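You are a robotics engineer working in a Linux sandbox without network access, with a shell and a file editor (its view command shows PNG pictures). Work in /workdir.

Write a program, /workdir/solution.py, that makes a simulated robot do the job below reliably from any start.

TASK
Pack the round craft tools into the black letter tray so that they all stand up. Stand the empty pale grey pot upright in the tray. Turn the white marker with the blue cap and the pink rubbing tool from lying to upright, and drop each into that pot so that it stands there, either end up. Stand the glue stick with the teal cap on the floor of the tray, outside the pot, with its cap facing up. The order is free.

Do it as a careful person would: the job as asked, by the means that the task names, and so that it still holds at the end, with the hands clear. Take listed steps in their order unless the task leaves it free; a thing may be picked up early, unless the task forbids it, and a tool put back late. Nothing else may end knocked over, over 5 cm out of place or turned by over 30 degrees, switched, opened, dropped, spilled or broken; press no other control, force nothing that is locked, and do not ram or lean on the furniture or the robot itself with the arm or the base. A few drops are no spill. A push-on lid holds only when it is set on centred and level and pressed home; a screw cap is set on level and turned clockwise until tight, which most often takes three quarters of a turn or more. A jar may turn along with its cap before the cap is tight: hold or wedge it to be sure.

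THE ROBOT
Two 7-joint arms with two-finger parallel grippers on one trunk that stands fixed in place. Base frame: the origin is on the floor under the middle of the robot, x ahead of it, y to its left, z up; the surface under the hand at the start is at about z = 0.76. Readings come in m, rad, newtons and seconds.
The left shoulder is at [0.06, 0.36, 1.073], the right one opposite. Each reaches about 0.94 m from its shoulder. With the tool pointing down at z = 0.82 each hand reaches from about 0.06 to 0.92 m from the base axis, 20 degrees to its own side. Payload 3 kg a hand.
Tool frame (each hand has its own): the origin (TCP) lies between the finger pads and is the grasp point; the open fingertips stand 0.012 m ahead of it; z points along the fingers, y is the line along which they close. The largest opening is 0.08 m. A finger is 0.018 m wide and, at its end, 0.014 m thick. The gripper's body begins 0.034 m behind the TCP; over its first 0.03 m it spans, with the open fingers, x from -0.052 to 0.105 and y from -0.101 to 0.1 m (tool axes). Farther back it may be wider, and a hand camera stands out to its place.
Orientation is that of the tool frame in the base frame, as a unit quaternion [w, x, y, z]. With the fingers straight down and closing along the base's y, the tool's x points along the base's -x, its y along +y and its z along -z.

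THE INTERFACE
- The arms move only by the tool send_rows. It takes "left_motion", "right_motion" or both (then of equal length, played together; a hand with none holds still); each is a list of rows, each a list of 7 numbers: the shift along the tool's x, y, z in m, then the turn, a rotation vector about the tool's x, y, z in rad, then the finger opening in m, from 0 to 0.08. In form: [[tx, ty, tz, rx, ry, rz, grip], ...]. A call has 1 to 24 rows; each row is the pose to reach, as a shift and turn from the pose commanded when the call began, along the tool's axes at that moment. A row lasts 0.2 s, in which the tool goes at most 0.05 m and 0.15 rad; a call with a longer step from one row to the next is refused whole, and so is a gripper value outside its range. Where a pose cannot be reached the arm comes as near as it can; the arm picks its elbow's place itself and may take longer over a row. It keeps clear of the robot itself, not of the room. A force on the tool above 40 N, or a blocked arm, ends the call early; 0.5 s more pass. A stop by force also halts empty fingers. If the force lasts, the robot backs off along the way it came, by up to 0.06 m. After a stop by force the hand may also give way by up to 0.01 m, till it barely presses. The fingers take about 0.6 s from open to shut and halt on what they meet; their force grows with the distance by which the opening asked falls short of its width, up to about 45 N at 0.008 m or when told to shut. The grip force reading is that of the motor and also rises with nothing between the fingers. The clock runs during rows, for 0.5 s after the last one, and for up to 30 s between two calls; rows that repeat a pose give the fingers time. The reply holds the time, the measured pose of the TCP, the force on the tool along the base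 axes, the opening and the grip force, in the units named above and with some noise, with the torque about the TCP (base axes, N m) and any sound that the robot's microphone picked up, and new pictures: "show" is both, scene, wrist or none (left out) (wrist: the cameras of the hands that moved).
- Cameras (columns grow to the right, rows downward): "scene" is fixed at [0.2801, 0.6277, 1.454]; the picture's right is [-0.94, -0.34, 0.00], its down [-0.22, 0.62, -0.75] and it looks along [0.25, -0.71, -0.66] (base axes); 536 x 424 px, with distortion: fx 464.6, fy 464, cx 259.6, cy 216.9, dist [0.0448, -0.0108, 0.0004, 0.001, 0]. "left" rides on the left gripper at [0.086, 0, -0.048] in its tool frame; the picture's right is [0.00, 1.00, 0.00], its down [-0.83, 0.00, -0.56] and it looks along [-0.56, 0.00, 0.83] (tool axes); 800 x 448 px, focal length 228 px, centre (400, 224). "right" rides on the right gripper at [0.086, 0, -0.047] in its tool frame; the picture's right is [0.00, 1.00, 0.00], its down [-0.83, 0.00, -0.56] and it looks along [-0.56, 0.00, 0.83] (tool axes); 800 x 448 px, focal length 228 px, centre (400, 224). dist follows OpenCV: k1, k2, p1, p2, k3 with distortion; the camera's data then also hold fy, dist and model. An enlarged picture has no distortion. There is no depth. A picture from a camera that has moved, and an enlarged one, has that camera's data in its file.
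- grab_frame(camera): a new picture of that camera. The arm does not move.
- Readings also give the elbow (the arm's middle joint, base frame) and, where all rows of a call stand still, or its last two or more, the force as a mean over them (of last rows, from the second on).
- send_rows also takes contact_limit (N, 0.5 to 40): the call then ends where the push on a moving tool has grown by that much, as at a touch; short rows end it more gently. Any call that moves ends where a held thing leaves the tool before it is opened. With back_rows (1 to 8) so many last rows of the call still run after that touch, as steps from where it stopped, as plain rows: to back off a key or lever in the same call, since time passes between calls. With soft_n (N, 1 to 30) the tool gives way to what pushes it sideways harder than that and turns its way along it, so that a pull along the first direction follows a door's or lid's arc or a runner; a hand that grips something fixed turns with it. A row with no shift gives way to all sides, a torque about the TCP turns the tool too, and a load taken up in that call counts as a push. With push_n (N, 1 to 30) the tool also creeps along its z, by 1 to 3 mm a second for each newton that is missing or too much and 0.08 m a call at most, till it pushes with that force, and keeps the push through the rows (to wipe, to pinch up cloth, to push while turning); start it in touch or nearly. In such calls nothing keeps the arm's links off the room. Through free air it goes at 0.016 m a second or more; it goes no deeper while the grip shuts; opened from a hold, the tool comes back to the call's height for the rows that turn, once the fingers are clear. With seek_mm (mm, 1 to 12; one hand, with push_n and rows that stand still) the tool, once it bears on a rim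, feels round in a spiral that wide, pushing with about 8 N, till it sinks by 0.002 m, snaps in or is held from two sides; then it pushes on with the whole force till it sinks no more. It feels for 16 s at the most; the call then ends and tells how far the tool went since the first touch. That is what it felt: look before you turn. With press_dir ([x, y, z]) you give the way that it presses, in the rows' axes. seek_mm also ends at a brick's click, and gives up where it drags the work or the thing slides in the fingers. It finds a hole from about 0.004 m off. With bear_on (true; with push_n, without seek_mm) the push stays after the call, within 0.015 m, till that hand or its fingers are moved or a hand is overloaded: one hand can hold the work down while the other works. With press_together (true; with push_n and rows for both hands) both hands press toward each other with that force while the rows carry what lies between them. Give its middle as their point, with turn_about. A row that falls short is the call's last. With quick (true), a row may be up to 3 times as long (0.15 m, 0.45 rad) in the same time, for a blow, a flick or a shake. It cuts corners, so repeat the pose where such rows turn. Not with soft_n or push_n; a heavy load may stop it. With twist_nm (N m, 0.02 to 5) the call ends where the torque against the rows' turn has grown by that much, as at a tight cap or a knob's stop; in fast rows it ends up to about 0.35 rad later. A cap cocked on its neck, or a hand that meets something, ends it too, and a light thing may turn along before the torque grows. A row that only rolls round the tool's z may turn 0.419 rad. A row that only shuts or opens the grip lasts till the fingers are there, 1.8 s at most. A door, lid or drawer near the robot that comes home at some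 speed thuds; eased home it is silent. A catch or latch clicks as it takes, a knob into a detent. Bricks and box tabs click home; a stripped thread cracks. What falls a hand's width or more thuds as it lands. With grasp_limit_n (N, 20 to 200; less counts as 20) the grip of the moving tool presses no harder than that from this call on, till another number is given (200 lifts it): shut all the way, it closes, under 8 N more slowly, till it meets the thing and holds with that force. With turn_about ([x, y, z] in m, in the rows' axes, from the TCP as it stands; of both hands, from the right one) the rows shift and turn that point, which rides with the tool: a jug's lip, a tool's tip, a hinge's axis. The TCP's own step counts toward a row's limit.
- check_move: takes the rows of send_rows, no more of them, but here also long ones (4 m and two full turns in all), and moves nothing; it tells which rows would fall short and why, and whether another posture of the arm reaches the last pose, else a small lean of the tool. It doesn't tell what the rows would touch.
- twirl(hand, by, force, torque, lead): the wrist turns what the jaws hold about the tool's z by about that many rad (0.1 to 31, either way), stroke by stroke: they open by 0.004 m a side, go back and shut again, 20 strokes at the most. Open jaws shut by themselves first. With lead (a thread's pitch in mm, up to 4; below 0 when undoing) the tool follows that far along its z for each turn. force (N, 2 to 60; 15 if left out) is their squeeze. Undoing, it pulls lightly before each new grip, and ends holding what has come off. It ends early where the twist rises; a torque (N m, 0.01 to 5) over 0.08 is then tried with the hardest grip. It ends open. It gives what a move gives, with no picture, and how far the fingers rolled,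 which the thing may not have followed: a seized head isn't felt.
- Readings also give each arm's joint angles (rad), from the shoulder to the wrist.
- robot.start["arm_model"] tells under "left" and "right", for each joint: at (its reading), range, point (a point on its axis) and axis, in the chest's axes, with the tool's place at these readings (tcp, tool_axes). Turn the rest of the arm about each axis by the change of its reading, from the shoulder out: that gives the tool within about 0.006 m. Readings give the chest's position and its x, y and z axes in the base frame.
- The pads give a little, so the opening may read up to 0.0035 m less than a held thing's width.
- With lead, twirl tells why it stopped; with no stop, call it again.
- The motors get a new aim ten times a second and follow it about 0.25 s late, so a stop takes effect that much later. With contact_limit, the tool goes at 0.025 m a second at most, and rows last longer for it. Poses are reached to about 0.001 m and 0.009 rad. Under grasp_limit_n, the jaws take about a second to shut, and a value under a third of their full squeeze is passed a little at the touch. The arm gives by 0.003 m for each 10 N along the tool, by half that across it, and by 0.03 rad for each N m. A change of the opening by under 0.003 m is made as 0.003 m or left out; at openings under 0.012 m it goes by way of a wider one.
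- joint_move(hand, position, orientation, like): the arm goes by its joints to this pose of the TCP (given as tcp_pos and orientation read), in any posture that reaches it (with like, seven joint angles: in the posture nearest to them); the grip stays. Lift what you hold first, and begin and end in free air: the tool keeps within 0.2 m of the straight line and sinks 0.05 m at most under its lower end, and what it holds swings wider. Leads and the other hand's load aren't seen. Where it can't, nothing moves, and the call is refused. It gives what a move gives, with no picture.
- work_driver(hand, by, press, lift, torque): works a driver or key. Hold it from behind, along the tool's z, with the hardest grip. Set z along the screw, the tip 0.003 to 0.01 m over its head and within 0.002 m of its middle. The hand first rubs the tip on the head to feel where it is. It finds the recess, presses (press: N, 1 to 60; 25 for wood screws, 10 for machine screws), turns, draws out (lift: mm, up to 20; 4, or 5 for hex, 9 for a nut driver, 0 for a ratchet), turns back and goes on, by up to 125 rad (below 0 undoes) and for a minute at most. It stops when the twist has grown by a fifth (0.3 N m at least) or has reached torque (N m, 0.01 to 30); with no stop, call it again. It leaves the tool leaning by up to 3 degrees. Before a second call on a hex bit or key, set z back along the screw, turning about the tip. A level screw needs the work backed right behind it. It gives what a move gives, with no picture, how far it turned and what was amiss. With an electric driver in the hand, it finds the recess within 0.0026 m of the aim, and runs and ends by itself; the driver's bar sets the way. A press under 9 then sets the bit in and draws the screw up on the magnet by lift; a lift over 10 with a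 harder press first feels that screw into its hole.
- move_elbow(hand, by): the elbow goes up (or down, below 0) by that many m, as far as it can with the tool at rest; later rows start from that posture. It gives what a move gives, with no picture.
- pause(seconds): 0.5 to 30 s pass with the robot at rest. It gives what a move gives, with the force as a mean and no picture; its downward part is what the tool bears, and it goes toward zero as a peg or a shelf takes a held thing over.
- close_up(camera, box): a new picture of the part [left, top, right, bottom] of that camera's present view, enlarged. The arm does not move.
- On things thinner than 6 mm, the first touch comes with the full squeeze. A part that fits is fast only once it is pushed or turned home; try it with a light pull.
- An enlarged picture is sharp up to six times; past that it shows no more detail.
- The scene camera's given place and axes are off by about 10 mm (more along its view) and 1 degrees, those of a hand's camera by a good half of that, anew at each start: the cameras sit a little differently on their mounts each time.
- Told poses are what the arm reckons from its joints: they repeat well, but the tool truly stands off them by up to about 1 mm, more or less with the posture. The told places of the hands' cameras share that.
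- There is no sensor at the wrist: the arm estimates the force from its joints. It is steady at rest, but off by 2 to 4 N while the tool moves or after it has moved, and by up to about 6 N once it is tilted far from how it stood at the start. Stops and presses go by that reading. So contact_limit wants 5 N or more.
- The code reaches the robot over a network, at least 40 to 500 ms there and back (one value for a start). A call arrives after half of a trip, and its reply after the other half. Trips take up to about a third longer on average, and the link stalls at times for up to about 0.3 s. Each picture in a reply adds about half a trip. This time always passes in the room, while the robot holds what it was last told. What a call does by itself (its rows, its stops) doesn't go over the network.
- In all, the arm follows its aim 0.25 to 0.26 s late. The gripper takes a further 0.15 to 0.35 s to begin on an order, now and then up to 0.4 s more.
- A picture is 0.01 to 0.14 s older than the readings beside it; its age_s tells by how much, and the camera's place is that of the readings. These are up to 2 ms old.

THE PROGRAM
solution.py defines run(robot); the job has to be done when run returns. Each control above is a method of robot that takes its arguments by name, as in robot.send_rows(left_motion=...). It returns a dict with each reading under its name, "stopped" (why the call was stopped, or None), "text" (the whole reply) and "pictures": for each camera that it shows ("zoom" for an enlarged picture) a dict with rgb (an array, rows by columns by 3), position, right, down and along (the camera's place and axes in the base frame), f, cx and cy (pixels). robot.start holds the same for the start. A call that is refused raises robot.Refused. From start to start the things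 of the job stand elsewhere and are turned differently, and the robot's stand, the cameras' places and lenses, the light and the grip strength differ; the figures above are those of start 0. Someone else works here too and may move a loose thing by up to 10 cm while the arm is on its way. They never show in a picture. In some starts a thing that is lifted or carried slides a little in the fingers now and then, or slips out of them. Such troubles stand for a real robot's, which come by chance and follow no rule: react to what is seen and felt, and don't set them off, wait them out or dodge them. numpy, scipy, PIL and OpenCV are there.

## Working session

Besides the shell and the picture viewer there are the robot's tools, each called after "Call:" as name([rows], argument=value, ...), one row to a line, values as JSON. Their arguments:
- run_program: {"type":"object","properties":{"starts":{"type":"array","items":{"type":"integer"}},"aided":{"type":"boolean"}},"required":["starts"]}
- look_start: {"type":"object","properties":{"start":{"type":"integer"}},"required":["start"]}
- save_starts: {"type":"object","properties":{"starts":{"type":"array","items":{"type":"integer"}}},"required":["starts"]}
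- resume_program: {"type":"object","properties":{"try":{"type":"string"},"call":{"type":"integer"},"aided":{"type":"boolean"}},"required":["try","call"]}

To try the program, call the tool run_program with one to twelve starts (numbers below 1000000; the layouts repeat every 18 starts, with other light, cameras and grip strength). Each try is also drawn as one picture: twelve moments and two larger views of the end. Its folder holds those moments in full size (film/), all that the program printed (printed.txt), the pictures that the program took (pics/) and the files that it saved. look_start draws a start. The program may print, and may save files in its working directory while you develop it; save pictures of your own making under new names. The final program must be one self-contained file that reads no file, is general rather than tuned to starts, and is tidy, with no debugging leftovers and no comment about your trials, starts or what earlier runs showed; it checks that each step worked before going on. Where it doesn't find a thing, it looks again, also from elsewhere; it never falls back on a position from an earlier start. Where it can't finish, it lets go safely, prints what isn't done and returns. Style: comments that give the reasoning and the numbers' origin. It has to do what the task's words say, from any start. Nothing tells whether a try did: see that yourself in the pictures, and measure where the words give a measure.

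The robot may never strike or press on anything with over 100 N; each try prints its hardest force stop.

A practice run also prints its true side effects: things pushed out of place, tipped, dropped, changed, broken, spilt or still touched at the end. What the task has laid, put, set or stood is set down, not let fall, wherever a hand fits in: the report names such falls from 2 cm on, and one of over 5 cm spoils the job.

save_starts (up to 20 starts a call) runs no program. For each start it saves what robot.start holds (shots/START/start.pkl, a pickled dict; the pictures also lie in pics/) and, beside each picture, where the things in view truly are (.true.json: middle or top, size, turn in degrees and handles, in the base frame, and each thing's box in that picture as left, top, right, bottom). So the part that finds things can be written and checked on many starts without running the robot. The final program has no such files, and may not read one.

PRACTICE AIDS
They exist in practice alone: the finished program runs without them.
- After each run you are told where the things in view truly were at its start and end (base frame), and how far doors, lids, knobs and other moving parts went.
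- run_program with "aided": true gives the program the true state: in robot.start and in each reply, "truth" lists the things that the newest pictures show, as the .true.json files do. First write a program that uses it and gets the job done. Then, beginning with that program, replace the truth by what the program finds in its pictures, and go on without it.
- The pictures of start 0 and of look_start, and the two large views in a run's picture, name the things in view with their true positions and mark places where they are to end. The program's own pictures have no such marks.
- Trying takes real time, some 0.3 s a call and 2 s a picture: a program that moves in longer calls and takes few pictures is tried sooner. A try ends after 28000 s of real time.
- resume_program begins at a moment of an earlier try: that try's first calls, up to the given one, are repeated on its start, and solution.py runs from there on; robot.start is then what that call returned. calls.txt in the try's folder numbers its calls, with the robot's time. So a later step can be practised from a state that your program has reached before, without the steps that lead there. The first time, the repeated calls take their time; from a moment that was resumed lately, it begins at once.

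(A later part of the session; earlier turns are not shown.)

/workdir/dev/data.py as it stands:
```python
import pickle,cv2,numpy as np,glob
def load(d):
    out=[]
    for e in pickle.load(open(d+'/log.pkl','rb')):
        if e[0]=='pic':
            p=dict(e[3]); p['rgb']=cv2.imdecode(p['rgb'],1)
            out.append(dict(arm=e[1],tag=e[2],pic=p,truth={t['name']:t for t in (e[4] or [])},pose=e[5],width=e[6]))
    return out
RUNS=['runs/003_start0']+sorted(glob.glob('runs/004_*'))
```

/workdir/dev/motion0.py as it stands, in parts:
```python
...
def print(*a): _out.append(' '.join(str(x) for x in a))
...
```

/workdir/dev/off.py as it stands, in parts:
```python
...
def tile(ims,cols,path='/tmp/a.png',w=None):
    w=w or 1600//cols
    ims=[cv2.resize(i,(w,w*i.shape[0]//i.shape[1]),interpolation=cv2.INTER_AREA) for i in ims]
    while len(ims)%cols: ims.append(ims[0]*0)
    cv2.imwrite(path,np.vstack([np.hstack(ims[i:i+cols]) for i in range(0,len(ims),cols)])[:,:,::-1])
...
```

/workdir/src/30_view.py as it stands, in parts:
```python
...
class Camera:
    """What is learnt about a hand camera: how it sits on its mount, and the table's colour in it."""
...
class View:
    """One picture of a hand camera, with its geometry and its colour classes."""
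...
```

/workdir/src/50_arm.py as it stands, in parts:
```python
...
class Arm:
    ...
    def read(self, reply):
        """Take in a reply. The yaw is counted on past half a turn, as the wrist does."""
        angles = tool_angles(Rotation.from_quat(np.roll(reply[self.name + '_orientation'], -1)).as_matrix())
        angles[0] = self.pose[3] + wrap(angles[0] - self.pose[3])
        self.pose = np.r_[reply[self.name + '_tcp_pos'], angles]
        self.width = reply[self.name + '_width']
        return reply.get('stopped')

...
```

```bash
cd /workdir && cat src/30_view.py src/35_survey.py src/40_fit.py; cat dev/off.py; ls runs dev
```

```text
# ---------------------------------------------------------------------------------- pictures

def ramp(value, zero, one):
    return np.clip((value - zero) / (one - zero), 0, 1)


def sample(image, pixels):
    """An image's values at pixels (rows, columns, 2); zero outside it."""
    return cv2.remap(image, pixels.astype(np.float32), None, cv2.INTER_LINEAR)


def table_grid(xs, ys, step, height=TABLE):
    x, y = np.meshgrid(np.arange(*xs, step), np.arange(*ys, step), indexing='ij')
    return np.stack([x, y, np.full_like(x, height)], -1)


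class Camera:
    """What is learnt about a hand camera: how it sits on its mount, and the table's colour in it."""

    def __init__(self):
        self.mount = np.zeros(6)  # shift and turn, in the camera's own axes
        self.table_colour = np.full(3, 128.0)


class View:
    """One picture of a hand camera, with its geometry and its colour classes."""

    def __init__(self, picture, camera, pose, width):
        self.rgb, self.camera, self.pose, self.width = picture['rgb'], camera, pose, width
        self.told_place = np.array(picture['position'])
        self.told_axes = np.column_stack([picture['right'], picture['down'], picture['along']])
        self.focal = picture['f']
        self.centre = np.array([picture['cx'], picture['cy']]) - 0.5  # as an index of the array

    @property
    def place(self):
        return self.told_place + self.told_axes @ self.camera.mount[:3]

    @property
    def axes(self):
        return self.told_axes @ cv2.Rodrigues(self.camera.mount[3:])[0]

    def project(self, points):
        local = (points - self.place) @ self.axes
        return self.centre + self.focal * local[..., :2] / np.maximum(local[..., 2:], 1e-3)

    def ground(self, pixels, height):
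        """Where the rays through pixels reach a height."""
        slopes = (pixels - self.centre) / self.focal
        rays = np.concatenate([slopes, np.ones_like(slopes[..., :1])], -1) @ self.axes.T
        return self.place + rays * ((height - self.place[2]) / np.minimum(rays[..., 2], -1e-3))[..., None]

    @cached_property
    def free(self):
        """One where the hand itself is not in the way. The margin of 3 mm covers the few
        millimetres by which the fingers differ from their boxes."""
        mask = np.ones(self.rgb.shape[:2], np.float32)
        for box in hand_boxes(self.width)[:7] + np.array([[-0.003], [0.003]]):
            corners = self.pose[:3] + box_points(box, 1.0) @ tool_axes(self.pose).T
            cv2.fillConvexPoly(mask, cv2.convexHull(self.project(corners).astype(np.int32)), 0)
        return mask

    @cached_property
    def tones(self):
        """Lightness, greenness and blueness as logarithms of the ratio to the table's colour, in
        which a camera's gain and colour cast cancel. The 0.12 quiets the grain in dark parts."""
        smooth = cv2.GaussianBlur(self.rgb.astype(np.float32), (0, 0), 0.7)
        red, green, blue = np.log(smooth / self.camera.table_colour + 0.12).transpose(2, 0, 1) - np.log(1.12)
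        return np.dstack([(red + green + blue) / 3, green - (red + blue) / 2, blue - red]).astype(np.float32)

    @cached_property
    def colours(self):
        """How surely each pixel has each colour. The ramps lie about halfway between the table's
        tones (zero) and those measured on the things, as (greenness, blueness): pot (0.04, -0.07),
        marker cap (-0.08, 0.65), glue cap (0.3, 0.55), rubbing tool (-0.8, -0.33)."""
        light, green, blue = self.tones.transpose(2, 0, 1)
        return {
            'grey': (ramp(green, 0.012, 0.026) * ramp(green, 0.11, 0.08) * ramp(blue, 0.01, -0.02)
                     * ramp(blue, -0.18, -0.13) * ramp(light, -1.3, -1.0)),
            'white': ramp(light, -0.3, 0.1) * ramp(blue, -0.01, -0.04) * ramp(np.hypot(green, blue), 0.2, 0.14),
            'blue': ramp(blue, 0.2, 0.4) * ramp(green, 0.1, 0.03) * ramp(green, -0.3, -0.2),
            'teal': ramp(green, 0.08, 0.18) * ramp(blue, 0.12, 0.3),
            'pink': ramp(green, -0.2, -0.5) * ramp(blue, -0.7, -0.55) * ramp(blue, 0.1, 0.0)}


# ------------------------------------------------------------------ calibration and the table

FLAT_THINGS = TABLE + 0.005  # the usual height of the papers, ruler and sign that give landmarks


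def landmarks(views, slack):
    """Pixel pairs that show the same spot in two views. Each picture is first drawn as if seen
    from straight above, so that patches can be matched by a shift of `slack` cells at most."""
    cell, half = 0.0012, 10  # about one pixel on the table, and half a patch in cells
    grid = table_grid((0.5, 1.15), (-0.6, 0.6), cell, FLAT_THINGS)
    details, usable = [], []
    for view in views:
        pixels = view.project(grid)
        grey = np.log(sample(view.rgb.mean(2, dtype=np.float32), pixels) + 20)
        details.append(cv2.GaussianBlur(grey, (0, 0), 1.2) - cv2.GaussianBlur(grey, (0, 0), 5))
        good = (sample(cv2.erode(view.free, np.ones((9, 9))), pixels) > 0.99) & (norm(grid - view.place) < 0.55)
        good, rim = cv2.erode(good.astype(np.uint8), np.ones((2 * half + 1,) * 2)), half + slack
        usable.append(np.pad(good[rim:-rim, rim:-rim], rim))
    pairs = []
    for i, j in combinations(range(len(views)), 2):
        corners = cv2.goodFeaturesToTrack(details[i], 200, 0.006, 8, mask=usable[i] & usable[j], blockSize=9)
        found = []
        for col, row in [] if corners is None else corners.reshape(-1, 2).astype(int):
            patch, window = (details[k][row - r:row + r + 1, col - r:col + r + 1] for k, r in ((i, half), (j, rim)))
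            match = cv2.matchTemplate(window, patch, cv2.TM_CCOEFF_NORMED)
            peak = np.array(np.unravel_index(match.argmax(), match.shape))
            if match.max() < 0.9 or np.abs(peak - slack).max() == slack:
                continue
            top = match[peak[0] - 1:peak[0] + 2, peak[1] - 1:peak[1] + 2]
            twist = (top[0, 0] + top[2, 2] - top[0, 2] - top[2, 0]) / 4
            bend = np.array([[np.diff(top[:, 1], 2)[0], twist], [twist, np.diff(top[1], 2)[0]]])
            if np.linalg.eigvalsh(bend)[1] < -0.02:  # a sharp peak, not a ridge along some edge
                shift = peak - slack - np.linalg.solve(bend, np.array(np.gradient(top))[:, 1, 1])
                found.append([grid[row, col], grid[row, col] + cell * np.r_[shift, 0]])
        if found:
            pairs.append([(views[k], views[k].project(np.array(found)[:, n])) for n, k in enumerate((i, j))])
    return pairs


def calibrate(camera, views):
    """Learn a camera's table colour and mount; tells whether there were landmarks enough. With the
    right mount, the two rays to a landmark meet (to 0.5 mm) near the table (to 0.03 m)."""
    middle = table_grid((0.42, 0.66), (-0.1, 0.5), 0.01)  # mostly bare, so the median is the table
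    camera.table_colour = np.median(np.vstack([
        sample(view.rgb.astype(np.float32), view.project(middle))[sample(view.free, view.project(middle)) > 0.99]
        for view in views]), axis=0)

    def misfit(mount, pairs, tolerance):
        camera.mount = mount
        errors = []
        for (one, at_one), (other, at_other) in pairs:
            gap, above = (one.ground(at_one, z) - other.ground(at_other, z) for z in (FLAT_THINGS, FLAT_THINGS + 0.03))
            parallax = above - gap
            errors += [np.cross(unit(parallax), gap)[:, 2] / 0.0005,
                       dot(unit(parallax), gap) / np.hypot(0.0005, norm(parallax))]
        errors = np.concatenate(errors) / tolerance
        # False matches count only by their logarithm; the mount is told to about 6 mm and 0.7 degrees.
        return np.r_[np.sign(errors) * np.sqrt(np.log1p(errors ** 2)), mount[:3] / 0.006, mount[3:] / 0.012]

    for slack, tolerances in [(20, (8, 2)), (5, (1,))]:
        pairs = landmarks(views, slack)
        if sum(len(pair[0][1]) for pair in pairs) < 50:
            return False
        for tolerance in tolerances:
            camera.mount = least_squares(misfit, camera.mount, args=(pairs, tolerance), x_scale=0.005).x
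    return True


class TableMap:
    """The table from above: how far each cell is from its edge, and from anything that lies on it."""
    CELL = 0.005
    GRID = table_grid((0.1, 1.1), (-0.9, 0.9), CELL)

    def __init__(self, views, things):
        seen, plain = 0, 0
        for view in views:
            pixels = view.project(self.GRID)
            light, green, blue = sample(cv2.blur(view.tones, (3, 3)), pixels).transpose(2, 0, 1)
            sees = (sample(view.free, pixels) > 0.99) & (norm(self.GRID - view.place) < 0.7)
            sees &= self.distance_to(~in_sight(view, self.GRID, things)) > 0.01
            seen = seen + sees
            plain = plain + (sees & (np.abs(light) < 0.5) & (np.abs(green) < 0.02) & (np.abs(blue) < 0.035))
        # The opening drops specks under 0.035 m; the rest spans the table.
        bare = cv2.morphologyEx((plain > 0.5 * seen).astype(np.uint8), cv2.MORPH_OPEN, np.ones((7, 7)))
        top = cv2.fillConvexPoly(np.zeros_like(bare), cv2.convexHull(cv2.findNonZero(bare)), 1)
        self.to_edge = self.distance_to(top == 0)
        # The job's own things, with their shadows, are kept track of one by one and are no clutter.
        own = self.distance_to(self.heights(np.vstack([thing.surface() for thing in things])) > TABLE) < 0.04
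        for thing in things:
            own |= thing.kind is TRAY and depth_in_tray(thing, self.GRID) > 0
        self.to_clutter = self.distance_to((self.to_edge > 0.025) & (bare == 0) & ~own)

    def distance_to(self, cells):
        return np.minimum(cv2.distanceTransform((~cells).astype(np.uint8), cv2.DIST_L2, 5) * self.CELL, 1.0)

    def cells(self, points):
        index = np.round((points[..., :2] - self.GRID[0, 0, :2]) / self.CELL).astype(int)
        return tuple(np.moveaxis(np.clip(index, 0, np.array(self.GRID.shape[:2]) - 1), -1, 0))

    def heights(self, points):
        heights = np.full(self.GRID.shape[:2], TABLE)
        np.maximum.at(heights, self.cells(points), points[:, 2])
        return heights


# ---------------------------------------------------------------------------- finding things
# A guess at a thing's pose is scored by probes on both sides of the outline that it would have
# in each picture. Every test gives (agreement, weight) for each probe, and works on many guesses
# at once. A probe that is hidden or outside the picture has no weight.

def in_sight(view, points, blockers):
    """Whether points can be seen past the walls of other things."""
    seen = np.ones(points.shape[:-1], bool)
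    ray = view.place - points
    for thing in blockers:
        if thing.kind is TRAY:
            share = np.clip((TABLE + TRAY_HEIGHT - points[..., 2]) / np.maximum(ray[..., 2], 1e-3), 0, 1)
            at_top = points + share[..., None] * ray
            seen &= (depth_in_tray(thing, points) > 0) == (depth_in_tray(thing, at_top) > 0)
        else:
            frame = np.column_stack([*across(thing.axis), thing.axis])
            start, way = (points - thing.middle) @ frame, ray @ frame
            a, b = dot(way * LEVEL, way) + 1e-9, dot(way * LEVEL, start)
            square = b * b - a * (dot(start * LEVEL, start) - thing.kind.radius ** 2)
            for sign in (-1, 1):
                share = (sign * np.sqrt(np.abs(square)) - b) / a
                beyond = np.abs(start[..., 2] + share * way[..., 2]) > thing.kind.length / 2
                seen &= (square < 0) | (share < 0) | beyond
    return seen


def silhouette(view, foot, axis, start, end, radius):
    """Points round the outline that a piece of a cylinder shows to the camera."""
    level = dot(view.place - foot, axis)[:, None]
    radial = view.place - foot - level * axis
    graze = np.arccos(np.minimum(1, radius / norm(radial)))[:, None]
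    # An end whose face is seen shows its far arc in the outline, any other its near arc.
    arcs = [graze + np.linspace(0, 2, 9) * (np.pi * face - graze) for face in (level > end, level < start)]
    flank = np.linspace(start, end, 7)[1:-1]
    angle = np.hstack([arcs[0], -graze + 0 * flank, arcs[1][:, ::-1], graze + 0 * flank])[..., None]
    along = np.where(graze > 0, np.r_[[end] * 9, flank[::-1], [start] * 9, flank], np.clip(level, start, end))
    toward, axis = unit(radial)[:, None], axis[:, None]
    return foot[:, None] + along[..., None] * axis + radius * (
        np.cos(angle) * toward + np.sin(angle) * np.cross(axis, toward))


def band_test(view, foot, axis, radius, band, blockers):
    """A band's outline is an edge, with its colour inside and not outside. Near probes make the
    fit sharp, far ones lead a poor guess to it. Pale colours fade where they mirror the table,
    so for them the bare edge counts more."""
    colour, start, end = band
    line = silhouette(view, foot, axis, start, end, radius)
    pixels = view.project(line)
    middles, steps = (pixels[:, 1:] + pixels[:, :-1]) / 2, np.diff(pixels, axis=1)
    outward = unit(steps)[..., ::-1] * [-1, 1]
    thick = (view.focal * min(radius, 0.015) / norm(line.mean(1) - view.place))[:, None, None]

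    def drop(image, reach):
        return sample(image, middles - reach * outward) - sample(image, middles + reach * outward)

    coloured = np.mean([drop(view.colours[colour], 1.2 + share * thick) for share in (0, 0.25, 0.7)], 0)
    edge = np.tanh(np.abs(drop(view.tones, 1.2 + 0.03 * thick)).sum(-1) / 0.2)
    share = 0.5 if colour in ('grey', 'white') else 0.2
    weight = norm(steps) / norm(steps).sum(1, keepdims=True) * sample(view.free, middles)
    return share * edge + (1 - share) * coloured, weight * in_sight(view, (line[:, 1:] + line[:, :-1]) / 2, blockers)


def paddle_test(view, foot, axis, blockers):
    """Below the rubbing tool's round handle the pink goes on in a flat paddle, and ends at the foot."""
    spine = foot[:, None] + np.array([[-0.005], [0.008], [0.016], [0.024], [0.032]]) * axis[:, None]
    pixels = view.project(spine)
    weight = sample(view.free, pixels) * in_sight(view, spine, blockers) / 5
    return sample(view.colours['pink'], pixels) * [-1, 1, 1, 1, 1], weight


def rim_test(view, foot, axis, blockers):
    """The pot's rim is lighter than the inside next to it, and has an outer edge. Seen from
    behind, the closed end has no such ring."""
    ring = np.einsum('pk,knd->npd', heading(np.linspace(0, 2 * np.pi, 37))[:, :2], np.array(across(axis)))
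    level = dot(view.place - foot, axis)[:, None]
    face = (foot + (level > 0) * POT.length * axis)[:, None]
    inner, rim, outer = (view.project(face + ring * (POT.radius - share * POT_WALL)) for share in (1, 0.5, 0))
    outward = unit(outer - inner)
    within, on, beyond = (sample(view.tones, p)[..., 0] for p in (inner - 1.5 * outward, rim, outer + 1.5 * outward))
    ridge = np.tanh((on - within) / 0.3)
    agreement = 0.65 * np.where(level > 0, ridge, 0.6 - np.abs(ridge)) + 0.35 * np.tanh(np.abs(on - beyond) / 0.3)
    weight = sample(view.free, rim) * in_sight(view, face + ring * POT.radius, blockers) / ring.shape[1]
    return agreement, weight * ramp(np.abs(dot(unit(view.place - face), axis[:, None])), 0.1, 0.3)


def wall_test(view, middle, axis):
    """The tray's walls are black, and darker than what shows above and below them; its floor is
    too glossy to have a colour. Where a wall is the outline, the outer probes go straight out,
    which also works for a wall that is seen edge on."""
    side = across(axis)[0]
    tests = []
    for out, along, reach, span, height in [(side, axis, TRAY.radius, 0.135, TRAY_HEIGHT),
                                            (-side, axis, TRAY.radius, 0.135, TRAY_HEIGHT),
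                                            (-axis, side, TRAY.length / 2, 0.095, TRAY_HEIGHT),
                                            (axis, side, TRAY.length / 2, 0.06, TRAY_LIP)]:
        base = middle + (reach - TRAY_FLARE * TRAY_HEIGHT) * out
        base, out = base[:, None] + np.linspace(-span, span, 10)[:, None] * along[:, None], out[:, None]
        slant = UP + TRAY_FLARE * out
        edge = height * (dot(view.place - base, out) < 0)[..., None]
        inward = slant * np.sign(height / 2 - edge)
        outline, other = base + slant * edge, base + slant * (height - edge)
        pairs = [(outline + inward * min(step, height / 2) - 0.001 * out, outline + step * out)
                 for step in (0.002, 0.007, 0.03)] + [(other - 0.006 * inward, other + 0.004 * inward - 0.004 * out)]
        for pair in pairs:
            on, off = (view.project(points) for points in pair)
            light_on, light_off = (sample(view.tones, pixels)[..., 0] for pixels in (on, off))
            tests.append((0.7 * np.tanh((light_off - light_on) / 0.5) + 0.6 * ramp(light_on, -0.3, -0.8) - 0.3,
                          sample(view.free, on) * sample(view.free, off) / 160))
    return [np.hstack(part) for part in zip(*tests)]


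def evidence(kind, middle, axis, views, blockers):
    """The summed agreement and weight of all probes; one full sight of a thing weighs one."""
    middle, axis = np.atleast_2d(middle, axis)
    foot = middle - axis * kind.length / 2
    total, weights = 0.0, 0.0
    for view in views:
        tests = [band_test(view, foot, axis, kind.radius, band, blockers) for band in kind.bands]
        if kind is TRAY:
            tests.append(wall_test(view, middle, axis))
        elif kind in (POT, RUBBER):
            tests.append((rim_test if kind is POT else paddle_test)(view, foot, axis, blockers))
        # Beyond 0.5 m a rod is but a few pixels thick, and the picture counts for less.
        near = ramp(norm(middle - view.place), 0.75, 0.45)
        for (agreement, weight), share in zip(tests, kind.shares):
            total = total + share * near * (agreement * weight).sum(1)
            weights = weights + share * near * weight.sum(1)
    return total, weights


def score(kind, middle, axis, views, blockers):
    """The mean agreement, with half a picture of none added, so that hiding gains a guess nothing."""
    total, weight = evidence(kind, middle, axis, views, blockers)
    return total / (weight + 0.5)


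ANY_WAY = np.eye(3), np.eye(3)  # the directions to shift along, and those to turn about
ON_A_LEVEL = np.eye(3)[:2], UP[None]


def refine(kind, middle, axis, rate, freedom, spread=0.005, rounds=8):
    """Improve guesses by random steps of shrinking size; `rate` scores them. Each guess climbs by
    itself and the worse ones drop out by and by, so an early favourite can't smother the right one."""
    middle, axis = np.atleast_2d(middle, axis)
    shifts, turns = freedom
    lever = kind.mark - kind.length / 2
    value = rate(middle, axis)
    for count, size in zip(np.geomspace(40, 1, rounds).round().astype(int), np.geomspace(spread, 0.0007, rounds)):
        best = np.argsort(-value)[:count]
        middle, axis, value = middle[best], axis[best], value[best]
        parent = np.repeat(np.arange(len(best)), max(10, 160 // len(best)))
        step = size * RANDOM.uniform(0.1, 1, (2, len(parent), 1))
        shift = step[0] * RANDOM.normal(size=(len(parent), len(shifts))) @ shifts
        turn = step[1] * RANDOM.normal(size=(len(parent), len(turns))) @ turns * 3 / kind.length
        new_axis = unit(axis[parent] + np.cross(turn, axis[parent]))
        new_middle = middle[parent] + shift + lever * (axis[parent] - new_axis)
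        new_value = rate(new_middle, new_axis).reshape(len(best), -1)
        child = new_value.argmax(1) + np.arange(len(best)) * new_value.shape[1]
        better = new_value.max(1) > value
        middle[better], axis[better] = new_middle[child[better]], new_axis[child[better]]
        value = np.maximum(value, new_value.max(1))
    return Thing(kind, middle[0], axis[0], value[0])


def underside(kind, middle, axis):
    """The height of a thing's lowest point over the table."""
    return (middle[..., 2] - TABLE - np.abs(axis[..., 2]) * kind.length / 2 - norm(axis * LEVEL) * kind.radius)


def in_work_area(points):
    """The part of the table that the arms reach, short of the bottles along the wall."""
    return (points[..., 0] > 0.2) & (points[..., 0] < 0.98) & (np.abs(points[..., 1]) < 0.8)


def colour_spots(kind, view, height):
    """Points at a height behind the patches of a thing's main colour that are of a likely size."""
    colour, start, end = kind.bands[0]
    mask = cv2.morphologyEx((view.colours[colour] > 0.5).astype(np.uint8), cv2.MORPH_OPEN, np.ones((3, 3)))
    _, _, stats, centres = cv2.connectedComponentsWithStats(mask)
    points = view.ground(centres[1:], height)
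    pixel = (points - view.place) @ view.axes[:, 2] / view.focal
    size = stats[1:, cv2.CC_STAT_AREA] * pixel ** 2 / (2 * kind.radius * (end - start))
    return points[(size > 0.08) & (size < 3.0) & in_work_area(points)]


def first_guesses(kind, views, blockers):
    """Poses to start from: the tray anywhere, another thing in any direction about its colour."""
    if kind is TRAY:
        return RANDOM.uniform([0.25, -0.7, TABLE], [0.75, 0.7, TABLE], (4000, 3)), heading(full_turn(4000))
    spots = np.vstack([colour_spots(kind, view, TABLE + height) for view in views
                       for height in np.arange(0.01, 0.14, 0.012)])
    if not len(spots):
        return spots, spots
    # A spot at the right height has the colour in the other pictures too.
    pixels = [view.project(spots[None]) for view in views]
    seen = np.array([sample(v.free, p)[0] * in_sight(v, spots, blockers) for v, p in zip(views, pixels)])
    votes = np.array([sample(v.colours[kind.bands[0][0]], p)[0] for v, p in zip(views, pixels)])
    chance = ((seen * votes).sum(0) / (seen.sum(0) + 0.5)) ** 3 + 1e-3
    spots = spots[RANDOM.choice(len(spots), 1800, p=chance / chance.sum())]
    attitude = RANDOM.choice([LEVEL, LEVEL, UP, UP + 0.2, UP + LEVEL], len(spots))  # mostly lying or standing
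    axis = unit(RANDOM.normal(size=spots.shape) * attitude)
    lever = RANDOM.choice([np.mean(band[1:]) for band in kind.vivid], (len(spots), 1)) - kind.length / 2
    return spots - lever * axis, axis


def search(kind, views, blockers=(), expected=None):
    """Find a thing, standing, lying or leaning, in pictures from several sides."""
    def rate(middle, axis):  # nothing sinks into the table, and little lies higher than the sign's frame
        low = 0.0 if kind is TRAY else underside(kind, middle, axis)
        return score(kind, middle, axis, views, blockers) - ramp(low, -0.001, -0.04) - 0.2 * ramp(low, 0.015, 0.06)

    guesses = first_guesses(kind, views, blockers)
    if not len(guesses[0]):
        return None
    freedom = ON_A_LEVEL if kind is TRAY else ANY_WAY
    found = refine(kind, *guesses, rate, freedom, spread=0.04 if kind is TRAY else 0.012, rounds=16)
    # End for end a thing fits almost as well, so each way round gets a second climb.
    ways = [(found.middle, found.axis), (found.middle, -found.axis), (2 * found.mark - found.middle, -found.axis)]
    ways += [(expected.middle, expected.axis)] if expected else []
    found = max((refine(kind, *way, rate, freedom, spread=kind.length / 20) for way in ways), key=lambda t: t.score)
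    if kind in (POT, GLUE) and found.tilt < 0.4:  # if it fits nearly as well standing straight, it does
        middle = found.mark - UP * (kind.mark - kind.length / 2)
        straight = refine(kind, middle, UP, rate, (np.eye(3), UP[None]))
        return straight if straight.score > found.score - 0.04 else found
    return found


def sightings(thing, views):
    """In how many pictures some band of a thing shows its colour."""
    return sum(any(sample(view.colours[colour] * view.free, view.project(thing.at(np.linspace(a, b, 7))[None])).sum() > 1
                   for colour, a, b in thing.kind.vivid) for view in views)


def track(thing, views, blockers=(), spread=0.006):
    """A known thing's place in new pictures. Its height is kept, so one picture is enough."""
    return refine(thing.kind, thing.middle, thing.axis, lambda m, a: score(thing.kind, m, a, views, blockers),
                  ON_A_LEVEL, spread, rounds=12)


def measure_in_hand(held, view):
    """How a held thing, given in the tool frame, sits now. Between flat pads it can only slide in
    their plane and turn about the closing line. The camera sees that plane edge on and can be
    some 4 degrees out, so a change has to earn its place by a better fit, and a turn of under
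    5 degrees, which topples nothing, is ignored."""
    was = held.out_of(view.pose)
    x, y, z = tool_axes(view.pose).T
    gripped_at = -held.middle @ held.axis

    def rate(middle, axis):
        slide = middle - was.middle + gripped_at * (axis - was.axis)
        doubt = 2 * norm(slide) + 8 * norm(np.cross(slide, was.axis)) + 0.3 * norm(axis - was.axis)
        return score(held.kind, middle, axis, [view], ()) - doubt

    freedom = np.array([was.axis, 0.4 * x, 0.1 * y, 0.4 * z]), np.array([y, 0.2 * x, 0.2 * z])
    now = refine(held.kind, was.middle, was.axis, rate, freedom, spread=0.012, rounds=20).into(view.pose)
    if norm(now.axis - held.axis) < 0.09:
        return Thing(held.kind, held.middle + held.axis * ((now.middle - held.middle) @ held.axis), held.axis, now.score)
    return now
import sys,time; sys.path.insert(0,'dev')
from data import *
for f in sorted(glob.glob('src/[1-4]*.py')): exec(compile(open(f).read(),f,'exec'))
np.set_printoptions(suppress=True,linewidth=200,precision=3)
def views_of(d):
    CAL=pickle.load(open('dev/CAL.pkl','rb'))
    G=table_grid((.42,.66),(-.1,.5),.01)
    D=load(d)
    for arm in ['right','left']:
        c=Camera(); c.mount=CAL[d,arm][:6].copy()
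        E=[e for e in D if e['arm']==arm]
        for e in E: e['view']=View(e['pic'],c,e['pose'],e['width'])
        V=[e['view'] for e in E]
        c.table_colour=np.median(np.vstack([sample(v.rgb.astype(np.float32),v.project(G))[sample(v.free,v.project(G))>0.99] for v in V[:5]]),0)
    return D
def tile(ims,cols,path='/tmp/a.png',w=None):
    w=w or 1600//cols
    ims=[cv2.resize(i,(w,w*i.shape[0]//i.shape[1]),interpolation=cv2.INTER_AREA) for i in ims]
    while len(ims)%cols: ims.append(ims[0]*0)
    cv2.imwrite(path,np.vstack([np.hstack(ims[i:i+cols]) for i in range(0,len(ims),cols)])[:,:,::-1])
def classes(v):
    im=np.repeat(v.rgb.mean(2,keepdims=True),3,2)*0.5
    for k,c in dict(white=(255,255,255),grey=(255,255,0),blue=(0,0,255),teal=(0,255,255),pink=(255,0,255)).items():
        a=v.colours[k][...,None]; im=im*(1-a)+a*np.array(c)
    return (im*(0.5+0.5*v.free[...,None])).astype(np.uint8)
NAMES={'pot':'brush pot','rubbing tool':'burnisher','marker':'marker pen','glue stick':'glue stick','tray':'letter tray'}
def err(t,tr):
    c=np.array(tr['centre'])
    if t.kind is TRAY:
        return np.r_[(t.middle-c)[:2]*1000,np.degrees(wrap(bearing(t.axis)-np.radians(tr['yaw']-90)))].round(0)
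    if t.kind in (POT,GLUE): return np.r_[(t.middle-c)*1000,np.degrees(t.tilt)-tr['tilt']].round(0)
    return np.r_[(t.middle-c)*1000,np.degrees(wrap(bearing(t.axis)-np.radians(tr['yaw'])))*np.sin(t.tilt)].round(0)
def draw(v,things):
    im=v.rgb.copy()
    for t in things:
        if t is None: continue
        if t.kind is TRAY:
            P=t.surface(0.01); P=P[(P[:,2]>TABLE+.06)|(P[:,2]<TABLE+.001)]
            for u in v.project(P):
                if np.abs(u).max()<2000: cv2.circle(im,tuple(u.round().astype(int)),1,(0,255,0),-1)
            continue
        for s0,s1 in [(0,t.kind.length)]+[b[1:] for b in t.kind.bands]+[(t.kind.length-1e-4,t.kind.length)]:
            u=v.project(silhouette(v,t.at(0.0)[None],t.axis[None],s0,s1,t.kind.radius))[0]
            if np.abs(u).max()<3000: cv2.polylines(im,[(u*16).round().astype(np.int32)],True,(255,0,0),1,cv2.LINE_AA,4)
    return im
dev:
CAL.pkl
aided0.py
aided1.py
base.py
brief.py
cal_proto.py
data.py
motion0.py
off.py
plan_test.py
sheet.py
trace.py

runs:
002_start14
003_start0
004_start1
004_start2
004_start3
004_start4
004_start5
004_start6
005_start10
005_start11
005_start12
005_start13
005_start15
005_start7
005_start8
005_start9
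006_start18
006_start20
006_start25
006_start27
```

```bash
cd /workdir && ls runs/006_start25 runs/006_start25/film && grep -n -E "CHOOSE|lower|rub .*tilt|done" runs/006_start25/out.txt | sed 's/  */ /g' | cut -c1-170 | sed -n 1,60p
```

```text
runs/006_start25:
calls.txt
film
film.png
log.pkl
out.txt
pics
printed.txt
solution.py

runs/006_start25/film:
00_0s.png
01_23s.png
02_72s.png
03_95s.png
04_136s.png
05_178s.png
06_249s.png
07_312s.png
08_430s.png
09_535s.png
10_695s.png
11_755s.png
5: 34.0 #9 search rub [0.766 0.033 0.773] tilt 86 yaw -142 sc 0.77 ERR [-3 5 1] tilt 3 z [0.764, 0.78] seen 8
8: 34.0 CHOOSE pot 0.8 s ('right', array([ 0.476, -0.06 , 0.841, -0.698, 0. , 0. ]), 0.03, 0.0)
18: 82.0 lower True -1.2
20: 95.4 done: ['pot']
21: 95.4 CHOOSE rubbing tool 0.7 s ('left', array([ 0.749, 0.019, 0.783, -2.47 , 0.581, -0. ]), 0.034, 0.05)
22: 107.2 #19 track rub [0.768 0.033 0.773] tilt 86 yaw -141 sc 0.59 ERR [-1 5 1] tilt 3 z [0.764, 0.78]
23: 111.0 #20 track rub [0.768 0.033 0.773] tilt 86 yaw -141 sc 0.58 ERR [-1 5 1] tilt 3 z [0.764, 0.78]
24: 113.4 #21 track rub [0.769 0.034 0.773] tilt 86 yaw -141 sc 0.55 ERR [0 6 1] tilt 3 z [0.764, 0.78]
26: 118.0 #22 inhand d [-1. 0. -1.] 0.0 rub [0.768 0.033 0.803] tilt 86 yaw -141 sc 0.43 ERR [0 5 1] tilt 3 z [0.794, 0.81]
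36: 139.3 #26 search rub [ 0.675 -0.019 0.769] tilt 95 yaw -122 sc 0.78 ERR [-5 5 -2] tilt 15 z [0.758, 0.785] seen 4
38: 139.3 done: ['pot']
39: 139.3 CHOOSE rubbing tool 0.3 s ('left', array([ 0.664, -0.037, 0.776, -2.123, 0.734, 0. ]), 0.034, 0.05)
40: 150.5 #27 track rub [ 0.677 -0.02 0.769] tilt 95 yaw -122 sc 0.58 ERR [-3 4 -2] tilt 15 z [0.758, 0.785]
41: 154.3 #28 track rub [ 0.699 -0.008 0.769] tilt 95 yaw -128 sc 0.03 ERR [ 53 -41 4] tilt 0 z [0.76, 0.77]
51: 172.6 #32 search rub [0.639 0.037 0.765] tilt 89 yaw -90 sc 0.79 ERR [-7 4 0] tilt 0 z [0.76, 0.77] seen 4
52: 172.6 done: ['pot']
53: 172.6 CHOOSE rubbing tool 0.6 s ('left', array([ 0.639, 0.015, 0.774, -1.57 , 0.636, -0. ]), 0.034, 0.05)
54: 181.7 #33 track rub [0.641 0.036 0.765] tilt 89 yaw -90 sc 0.59 ERR [-5 3 0] tilt 0 z [0.76, 0.77]
62: 204.0 #37 search rub [0.639 0.036 0.764] tilt 90 yaw -90 sc 0.77 ERR [-7 3 -1] tilt 0 z [0.76, 0.77] seen 4
64: 204.0 done: ['pot']
65: 204.0 CHOOSE rubbing tool 0.3 s ('left', array([ 0.639, 0.014, 0.773, -1.565, 0.785, -0. ]), 0.034, 0.2)
66: 214.3 #38 track rub [0.642 0.035 0.764] tilt 90 yaw -90 sc 0.59 ERR [-4 2 -1] tilt 0 z [0.76, 0.77]
67: 218.2 #39 track rub [0.641 0.035 0.764] tilt 90 yaw -90 sc 0.58 ERR [-5 2 -1] tilt 0 z [0.76, 0.77]
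68: 220.6 #40 track rub [0.641 0.035 0.764] tilt 90 yaw -90 sc 0.57 ERR [-5 2 -1] tilt 0 z [0.76, 0.77]
71: 226.2 #41 inhand d [-0. -0. -0.] 0.0 rub [0.641 0.035 0.794] tilt 90 yaw -90 sc 0.46 ERR [-5 1 -1] tilt 0 z [0.79, 0.8]
73: 234.5 #42 inhand d [-3. -0. -3.] 0.0 rub [ 0.465 -0.311 0.929] tilt 10 yaw -92 sc 0.38 ERR [-5 5 4] tilt 92 z [0.865, 0.985]
75: 241.7 lower True -0.6
78: 259.0 #46 search rub [ 0.468 -0.297 0.814] tilt 31 yaw 87 sc 0.64 ERR [ 4 1 -3] tilt 53 z [0.765, 0.868] seen 4
79: 259.0 done: ['pot', 'rub']
80: 259.0 CHOOSE marker 0.9 s ('left', array([0.468, 0.277, 0.774, 2.178, 0.643, 0. ]), 0.042, 0.05)
90: 302.5 lower True 0.4
92: 319.2 #55 search rub [ 0.467 -0.298 0.814] tilt 33 yaw 84 sc 0.52 ERR [ 3 0 -3] tilt 53 z [0.765, 0.869] seen 4
94: 319.2 done: ['pot', 'rub', 'mar']
95: 319.2 CHOOSE glue stick 1.2 s ('right', array([ 0.488, 0.069, 0.841, -0.524, 0. , 0. ]), 0.048, 0.0)
109: 356.3 #63 search rub [ 0.447 -0.294 0.814] tilt 141 yaw -137 sc 0.55 ERR [-17 4 -3] tilt 53 z [0.765, 0.869] seen 1
111: 356.3 done: []
114: 367.6 #67 search rub [ 0.468 -0.297 0.814] tilt 31 yaw 87 sc 0.57 ERR [ 4 1 -3] tilt 53 z [0.765, 0.869] seen 4
116: 367.6 done: ['pot', 'rub', 'mar']
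118: 367.6 CHOOSE glue stick 0.0 s None
119: 367.6 CHOOSE glue stick 2.5 s ('right', array([ 0.569, -0.125, 0.774, 0.52 , 0.698, 0. ]), 0.048, 0.05)
128: 403.7 lower True 1.9
134: 418.3 done: ['pot', 'rub', 'mar']
135: 418.3 CHOOSE glue stick 0.4 s ('left', array([ 0.542, -0.061, 0.774, -0.254, 0.678, 0. ]), 0.048, 0.05)
147: 463.2 lower True 1.7
152: 482.0 done: ['pot', 'rub', 'mar']
153: 482.0 CHOOSE glue stick 0.8 s ('left', array([ 0.485, -0.027, 0.774, 0.007, 0.654, 0. ]), 0.048, 0.05)
164: 526.5 #93 search rub [ 0.47 -0.292 0.815] tilt 27 yaw 93 sc 0.42 ERR [ 6 6 -2] tilt 53 z [0.765, 0.869] seen 3
167: 526.5 done: ['pot', 'rub', 'mar']
168: 526.5 CHOOSE glue stick 0.0 s None
169: 526.5 CHOOSE glue stick 2.1 s ('right', array([ 0.397, -0.093, 0.776, 1.811, 0.623, 0. ]), 0.048, 0.05)
178: 559.2 lower True 2.6
183: 573.4 done: ['pot', 'rub', 'mar']
184: 573.4 CHOOSE glue stick 0.0 s None
185: 573.4 CHOOSE glue stick 1.8 s ('right', array([ 0.42 , -0.057, 0.777, 2.889, 0.601, -0. ]), 0.048, 0.05)
193: 608.9 done: ['pot', 'rub', 'mar']
194: 608.9 CHOOSE glue stick 0.0 s None
195: 608.9 CHOOSE glue stick 1.8 s ('right', array([ 0.42 , -0.059, 0.777, 2.907, 0.601, -0. ]), 0.048, 0.05)
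204: 635.9 lower True 3.4
207: 650.2 done: ['pot', 'rub', 'mar']
208: 650.2 CHOOSE glue stick 0.8 s ('left', array([ 0.486, -0.063, 0.775, 0.006, 0.63 , -0. ]), 0.048, 0.05)
```

```bash
cd /workdir && grep -h "inhand" runs/006*/out.txt | sed 's/  */ /g' | grep -v "pot \[" | cut -c1-150 | awk '{$1="";print}' | head -60; python - <<'E'
import pickle
L=pickle.load(open('runs/006_start25/log.pkl','rb'))
print([t for t in L[42][4] if t['name']=='burnisher'])
E
```

```text
 #22 inhand d [-0. 0. -0.] 0.0 rub [0.818 0.086 0.799] tilt 85 yaw -140 sc 0.43 ERR [ 0 7 -2] tilt 3 z [0.793, 0.809]
 #23 inhand d [-1. 0. -1.] 0.0 rub [ 0.503 -0.254 0.93 ] tilt 10 yaw -137 sc 0.41 ERR [-3 3 -3] tilt 78 z [0.873, 0.993]
 #31 inhand d [1. 0. 0.] 0.0 mar [0.584 0.279 0.798] tilt 90 yaw -29 sc 0.45 ERR [ 1 2 -1] tilt 1 z [0.79, 0.809]
 #32 inhand d [0. 0. 0.] 0.0 mar [ 0.515 -0.03 0.799] tilt 90 yaw 0 sc 0.48 ERR [ 1 2 -1] tilt 2 z [0.79, 0.809]
 #40 inhand d [0. 0. 0.] 0.0 mar [ 0.514 -0.03 0.799] tilt 90 yaw -0 sc 0.42 ERR [0 1 0] tilt 0 z [0.79, 0.809]
 #41 inhand d [0. 0. 0.] 0.0 mar [ 0.509 -0.243 0.944] tilt 10 yaw -105 sc 0.31 ERR [ 3 0 -1] tilt 80 z [0.876, 1.013]
 #49 inhand d [0. 0. 1.] 0.0 glu [0.455 0.143 0.836] tilt 0 yaw 120 sc 0.32 ERR [ 1 -1 -2] tilt 1 z [0.789, 0.887]
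 #50 inhand d [ 0. 0. -0.] 0.0 glu [ 0.52 -0.38 0.838] tilt 0 yaw -169 sc 0.35 ERR [ 0 -1 -2] tilt 1 z [0.791, 0.889]
 #22 inhand d [-0. 0. -0.] 0.0 rub [0.767 0.083 0.8 ] tilt 87 yaw -141 sc 0.44 ERR [-2 4 -1] tilt 3 z [0.793, 0.809]
 #23 inhand d [ 5. -0. 4.] 0.0 rub [ 0.505 -0.228 0.92 ] tilt 9 yaw -91 sc 0.43 ERR [-4 1 -5] tilt 81 z [0.865, 0.985]
 #31 inhand d [-0. 0. -0.] 0.0 mar [0.533 0.335 0.798] tilt 90 yaw 163 sc 0.49 ERR [ 2 -1 -1] tilt 1 z [0.79, 0.809]
 #32 inhand d [ 1. -0. 1.] 0.0 mar [ 0.504 -0.216 0.944] tilt 170 yaw 89 sc 0.38 ERR [0 1 0] tilt 82 z [0.875, 1.012]
 #40 inhand d [0. 0. 0.] 0.0 glu [0.564 0.137 0.837] tilt 0 yaw 3 sc 0.39 ERR [-1 -2 -1] tilt 1 z [0.79, 0.887]
 #41 inhand d [0. 0. 1.] 0.0 glu [ 0.514 -0.344 0.837] tilt 0 yaw 102 sc 0.41 ERR [-1 -2 -2] tilt 0 z [0.791, 0.888]
 #22 inhand d [-1. 0. -1.] 0.0 rub [0.768 0.033 0.803] tilt 86 yaw -141 sc 0.43 ERR [0 5 1] tilt 3 z [0.794, 0.81]
 #41 inhand d [-0. -0. -0.] 0.0 rub [0.641 0.035 0.794] tilt 90 yaw -90 sc 0.46 ERR [-5 1 -1] tilt 0 z [0.79, 0.8]
 #42 inhand d [-3. -0. -3.] 0.0 rub [ 0.465 -0.311 0.929] tilt 10 yaw -92 sc 0.38 ERR [-5 5 4] tilt 92 z [0.865, 0.985]
 #50 inhand d [ 0. -0. 0.] 0.0 mar [0.494 0.239 0.799] tilt 90 yaw -55 sc 0.46 ERR [0 0 0] tilt 1 z [0.79, 0.808]
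 #51 inhand d [ 1. -0. 1.] 0.0 mar [ 0.451 -0.31 0.943] tilt 170 yaw 107 sc 0.35 ERR [-2 1 -1] tilt 82 z [0.876, 1.012]
 #59 inhand d [0. 0. 1.] 0.0 glu [0.488 0.069 0.837] tilt 0 yaw 56 sc 0.31 ERR [-1 1 -2] tilt 0 z [0.79, 0.888]
 #71 inhand d [ 0. -0. 0.] 0.0 glu [ 0.539 -0.143 0.802] tilt 87 yaw -152 sc 0.53 ERR [-2 -1 1] tilt 90 z [0.786, 0.816]
 #72 inhand d [-1. 0. -1.] 0.0 glu [ 0.509 -0.055 0.803] tilt 90 yaw -15 sc 0.54 ERR [0 0 1] tilt 93 z [0.785, 0.819]
 #80 inhand d [ 0. -0. 0.] 0.0 glu [ 0.511 -0.053 0.802] tilt 92 yaw -15 sc 0.44 ERR [ 1 -1 1] tilt 90 z [0.788, 0.813]
 #81 inhand d [ 1. -0. 1.] 0.0 glu [ 0.454 -0.025 0.803] tilt 90 yaw 0 sc 0.45 ERR [3 0 2] tilt 88 z [0.785, 0.817]
 #89 inhand d [ 1. -0. 0.] 0.0 glu [ 0.454 -0.027 0.8 ] tilt 90 yaw 0 sc 0.45 ERR [ 2 0 -1] tilt 90 z [0.784, 0.817]
 #97 inhand d [ 0. -0. 0.] 0.0 glu [ 0.406 -0.127 0.803] tilt 91 yaw -76 sc 0.57 ERR [ 0 -1 1] tilt 90 z [0.787, 0.817]
 #98 inhand d [-1. 0. -1.] 0.0 glu [ 0.454 -0.065 0.804] tilt 90 yaw -15 sc 0.54 ERR [ 0 -1 1] tilt 89 z [0.787, 0.818]
 #113 inhand d [-0. 0. -0.] 0.0 glu [ 0.454 -0.067 0.803] tilt 93 yaw -13 sc 0.53 ERR [0 0 1] tilt 90 z [0.789, 0.816]
 #114 inhand d [ 0. -0. 0.] 0.0 glu [ 0.455 -0.064 0.803] tilt 90 yaw -0 sc 0.54 ERR [-1 0 0] tilt 87 z [0.787, 0.819]
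 #122 inhand d [ 1. -0. 1.] 0.0 glu [ 0.453 -0.063 0.802] tilt 89 yaw -0 sc 0.41 ERR [0 0 0] tilt 90 z [0.786, 0.818]
 #130 inhand d [-0. -0. -0.] 0.0 glu [ 0.447 -0.063 0.802] tilt 92 yaw -9 sc 0.41 ERR [1 0 1] tilt 90 z [0.784, 0.818]
 #131 inhand d [0. 0. 0.] 0.0 glu [ 0.51 -0.235 0.841] tilt 0 yaw 93 sc 0.24 ERR [1 0 1] tilt 2 z [0.791, 0.889]
 #28 inhand d [-1. -0. -1.] 0.0 rub [0.768 0.033 0.799] tilt 87 yaw -141 sc 0.44 ERR [-1 5 -1] tilt 3 z [0.792, 0.809]
 #29 inhand d [-3. -0. -2.] 0.0 rub [ 0.463 -0.296 0.934] tilt 10 yaw -107 sc 0.42 ERR [-5 2 2] tilt 82 z [0.872, 0.993]
 #37 inhand d [-0. -0. -0.] 0.0 mar [0.448 0.039 0.8 ] tilt 91 yaw 161 sc 0.50 ERR [ 0 -2 1] tilt 2 z [0.79, 0.809]
 #45 inhand d [0. 0. 0.] 0.0 mar [0.452 0.007 0.798] tilt 90 yaw 177 sc 0.50 ERR [ 0 -1 -1] tilt 2 z [0.789, 0.808]
 #46 inhand d [-3. 1. 8.] 0.12 mar [ 0.487 -0.072 0.792] tilt 97 yaw -15 sc 0.42 ERR [ 1 0 -2] tilt 6 z [0.778, 0.81]
 #47 inhand d [-0. 0. -0.] 0.0 mar [ 0.485 -0.069 0.805] tilt 90 yaw -15 sc 0.48 ERR [ 1 1 -1] tilt 1 z [0.795, 0.816]
 #69 inhand d [ 0. -0. 0.] 0.0 mar [ 0.481 -0.072 0.798] tilt 90 yaw -14 sc 0.48 ERR [1 1 0] tilt 1 z [0.789, 0.807]
 #70 inhand d [ 1. -0. 1.] 0.0 mar [ 0.46 -0.276 0.964] tilt 170 yaw -59 sc 0.42 ERR [ 2 0 -1] tilt 81 z [0.897, 1.033]
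 #87 inhand d [0. 0. 0.] 0.0 glu [0.368 0.126 0.837] tilt 0 yaw -45 sc 0.32 ERR [ 0 -1 -1] tilt 1 z [0.79, 0.887]
 #88 inhand d [ 0. 0. -0.] 0.0 glu [ 0.536 -0.36 0.84 ] tilt 0 yaw 109 sc 0.37 ERR [ 0 0 -1] tilt 0 z [0.792, 0.889]
[{'name': 'burnisher', 'centre': [0.47, -0.316, 0.925], 'size': [0.12, 0.021, 0.01], 'yaw': 93.0, 'tilt': 92, 'foot_top_z': [0.865, 0.985]}]
```

```bash
cd /workdir && cat >> dev/off.py <<'E'
def log_views(d):
    L=pickle.load(open(d+'/log.pkl','rb')); C={}
    for a,(m,t) in L[-1][1].items():
        C[a]=Camera(); C[a].mount=m; C[a].table_colour=t
    out=[]
    for e in L[:-1]:
        p=dict(e[3]); p['rgb']=cv2.imdecode(p['rgb'],1)
        v=View(p,C[e[1]],e[5],e[6]); v.tag=e[2]; v.arm=e[1]; v.truth={t['name']:t for t in e[4] or []}; out.append(v)
    return out
E
cat > /tmp/a.py <<'E'
exec(open('dev/off.py').read())
ims=[]
for d,i in [('006_start25',41),('006_start25',42),('006_start25',46),('006_start27',28),('006_start27',29),('006_start27',33)]:
    v=log_views('runs/'+d)[i]
    ims.append(v.rgb[:,200:600])
tile(ims,3,w=500)
E
python /tmp/a.py
```

```text
(no output)
```

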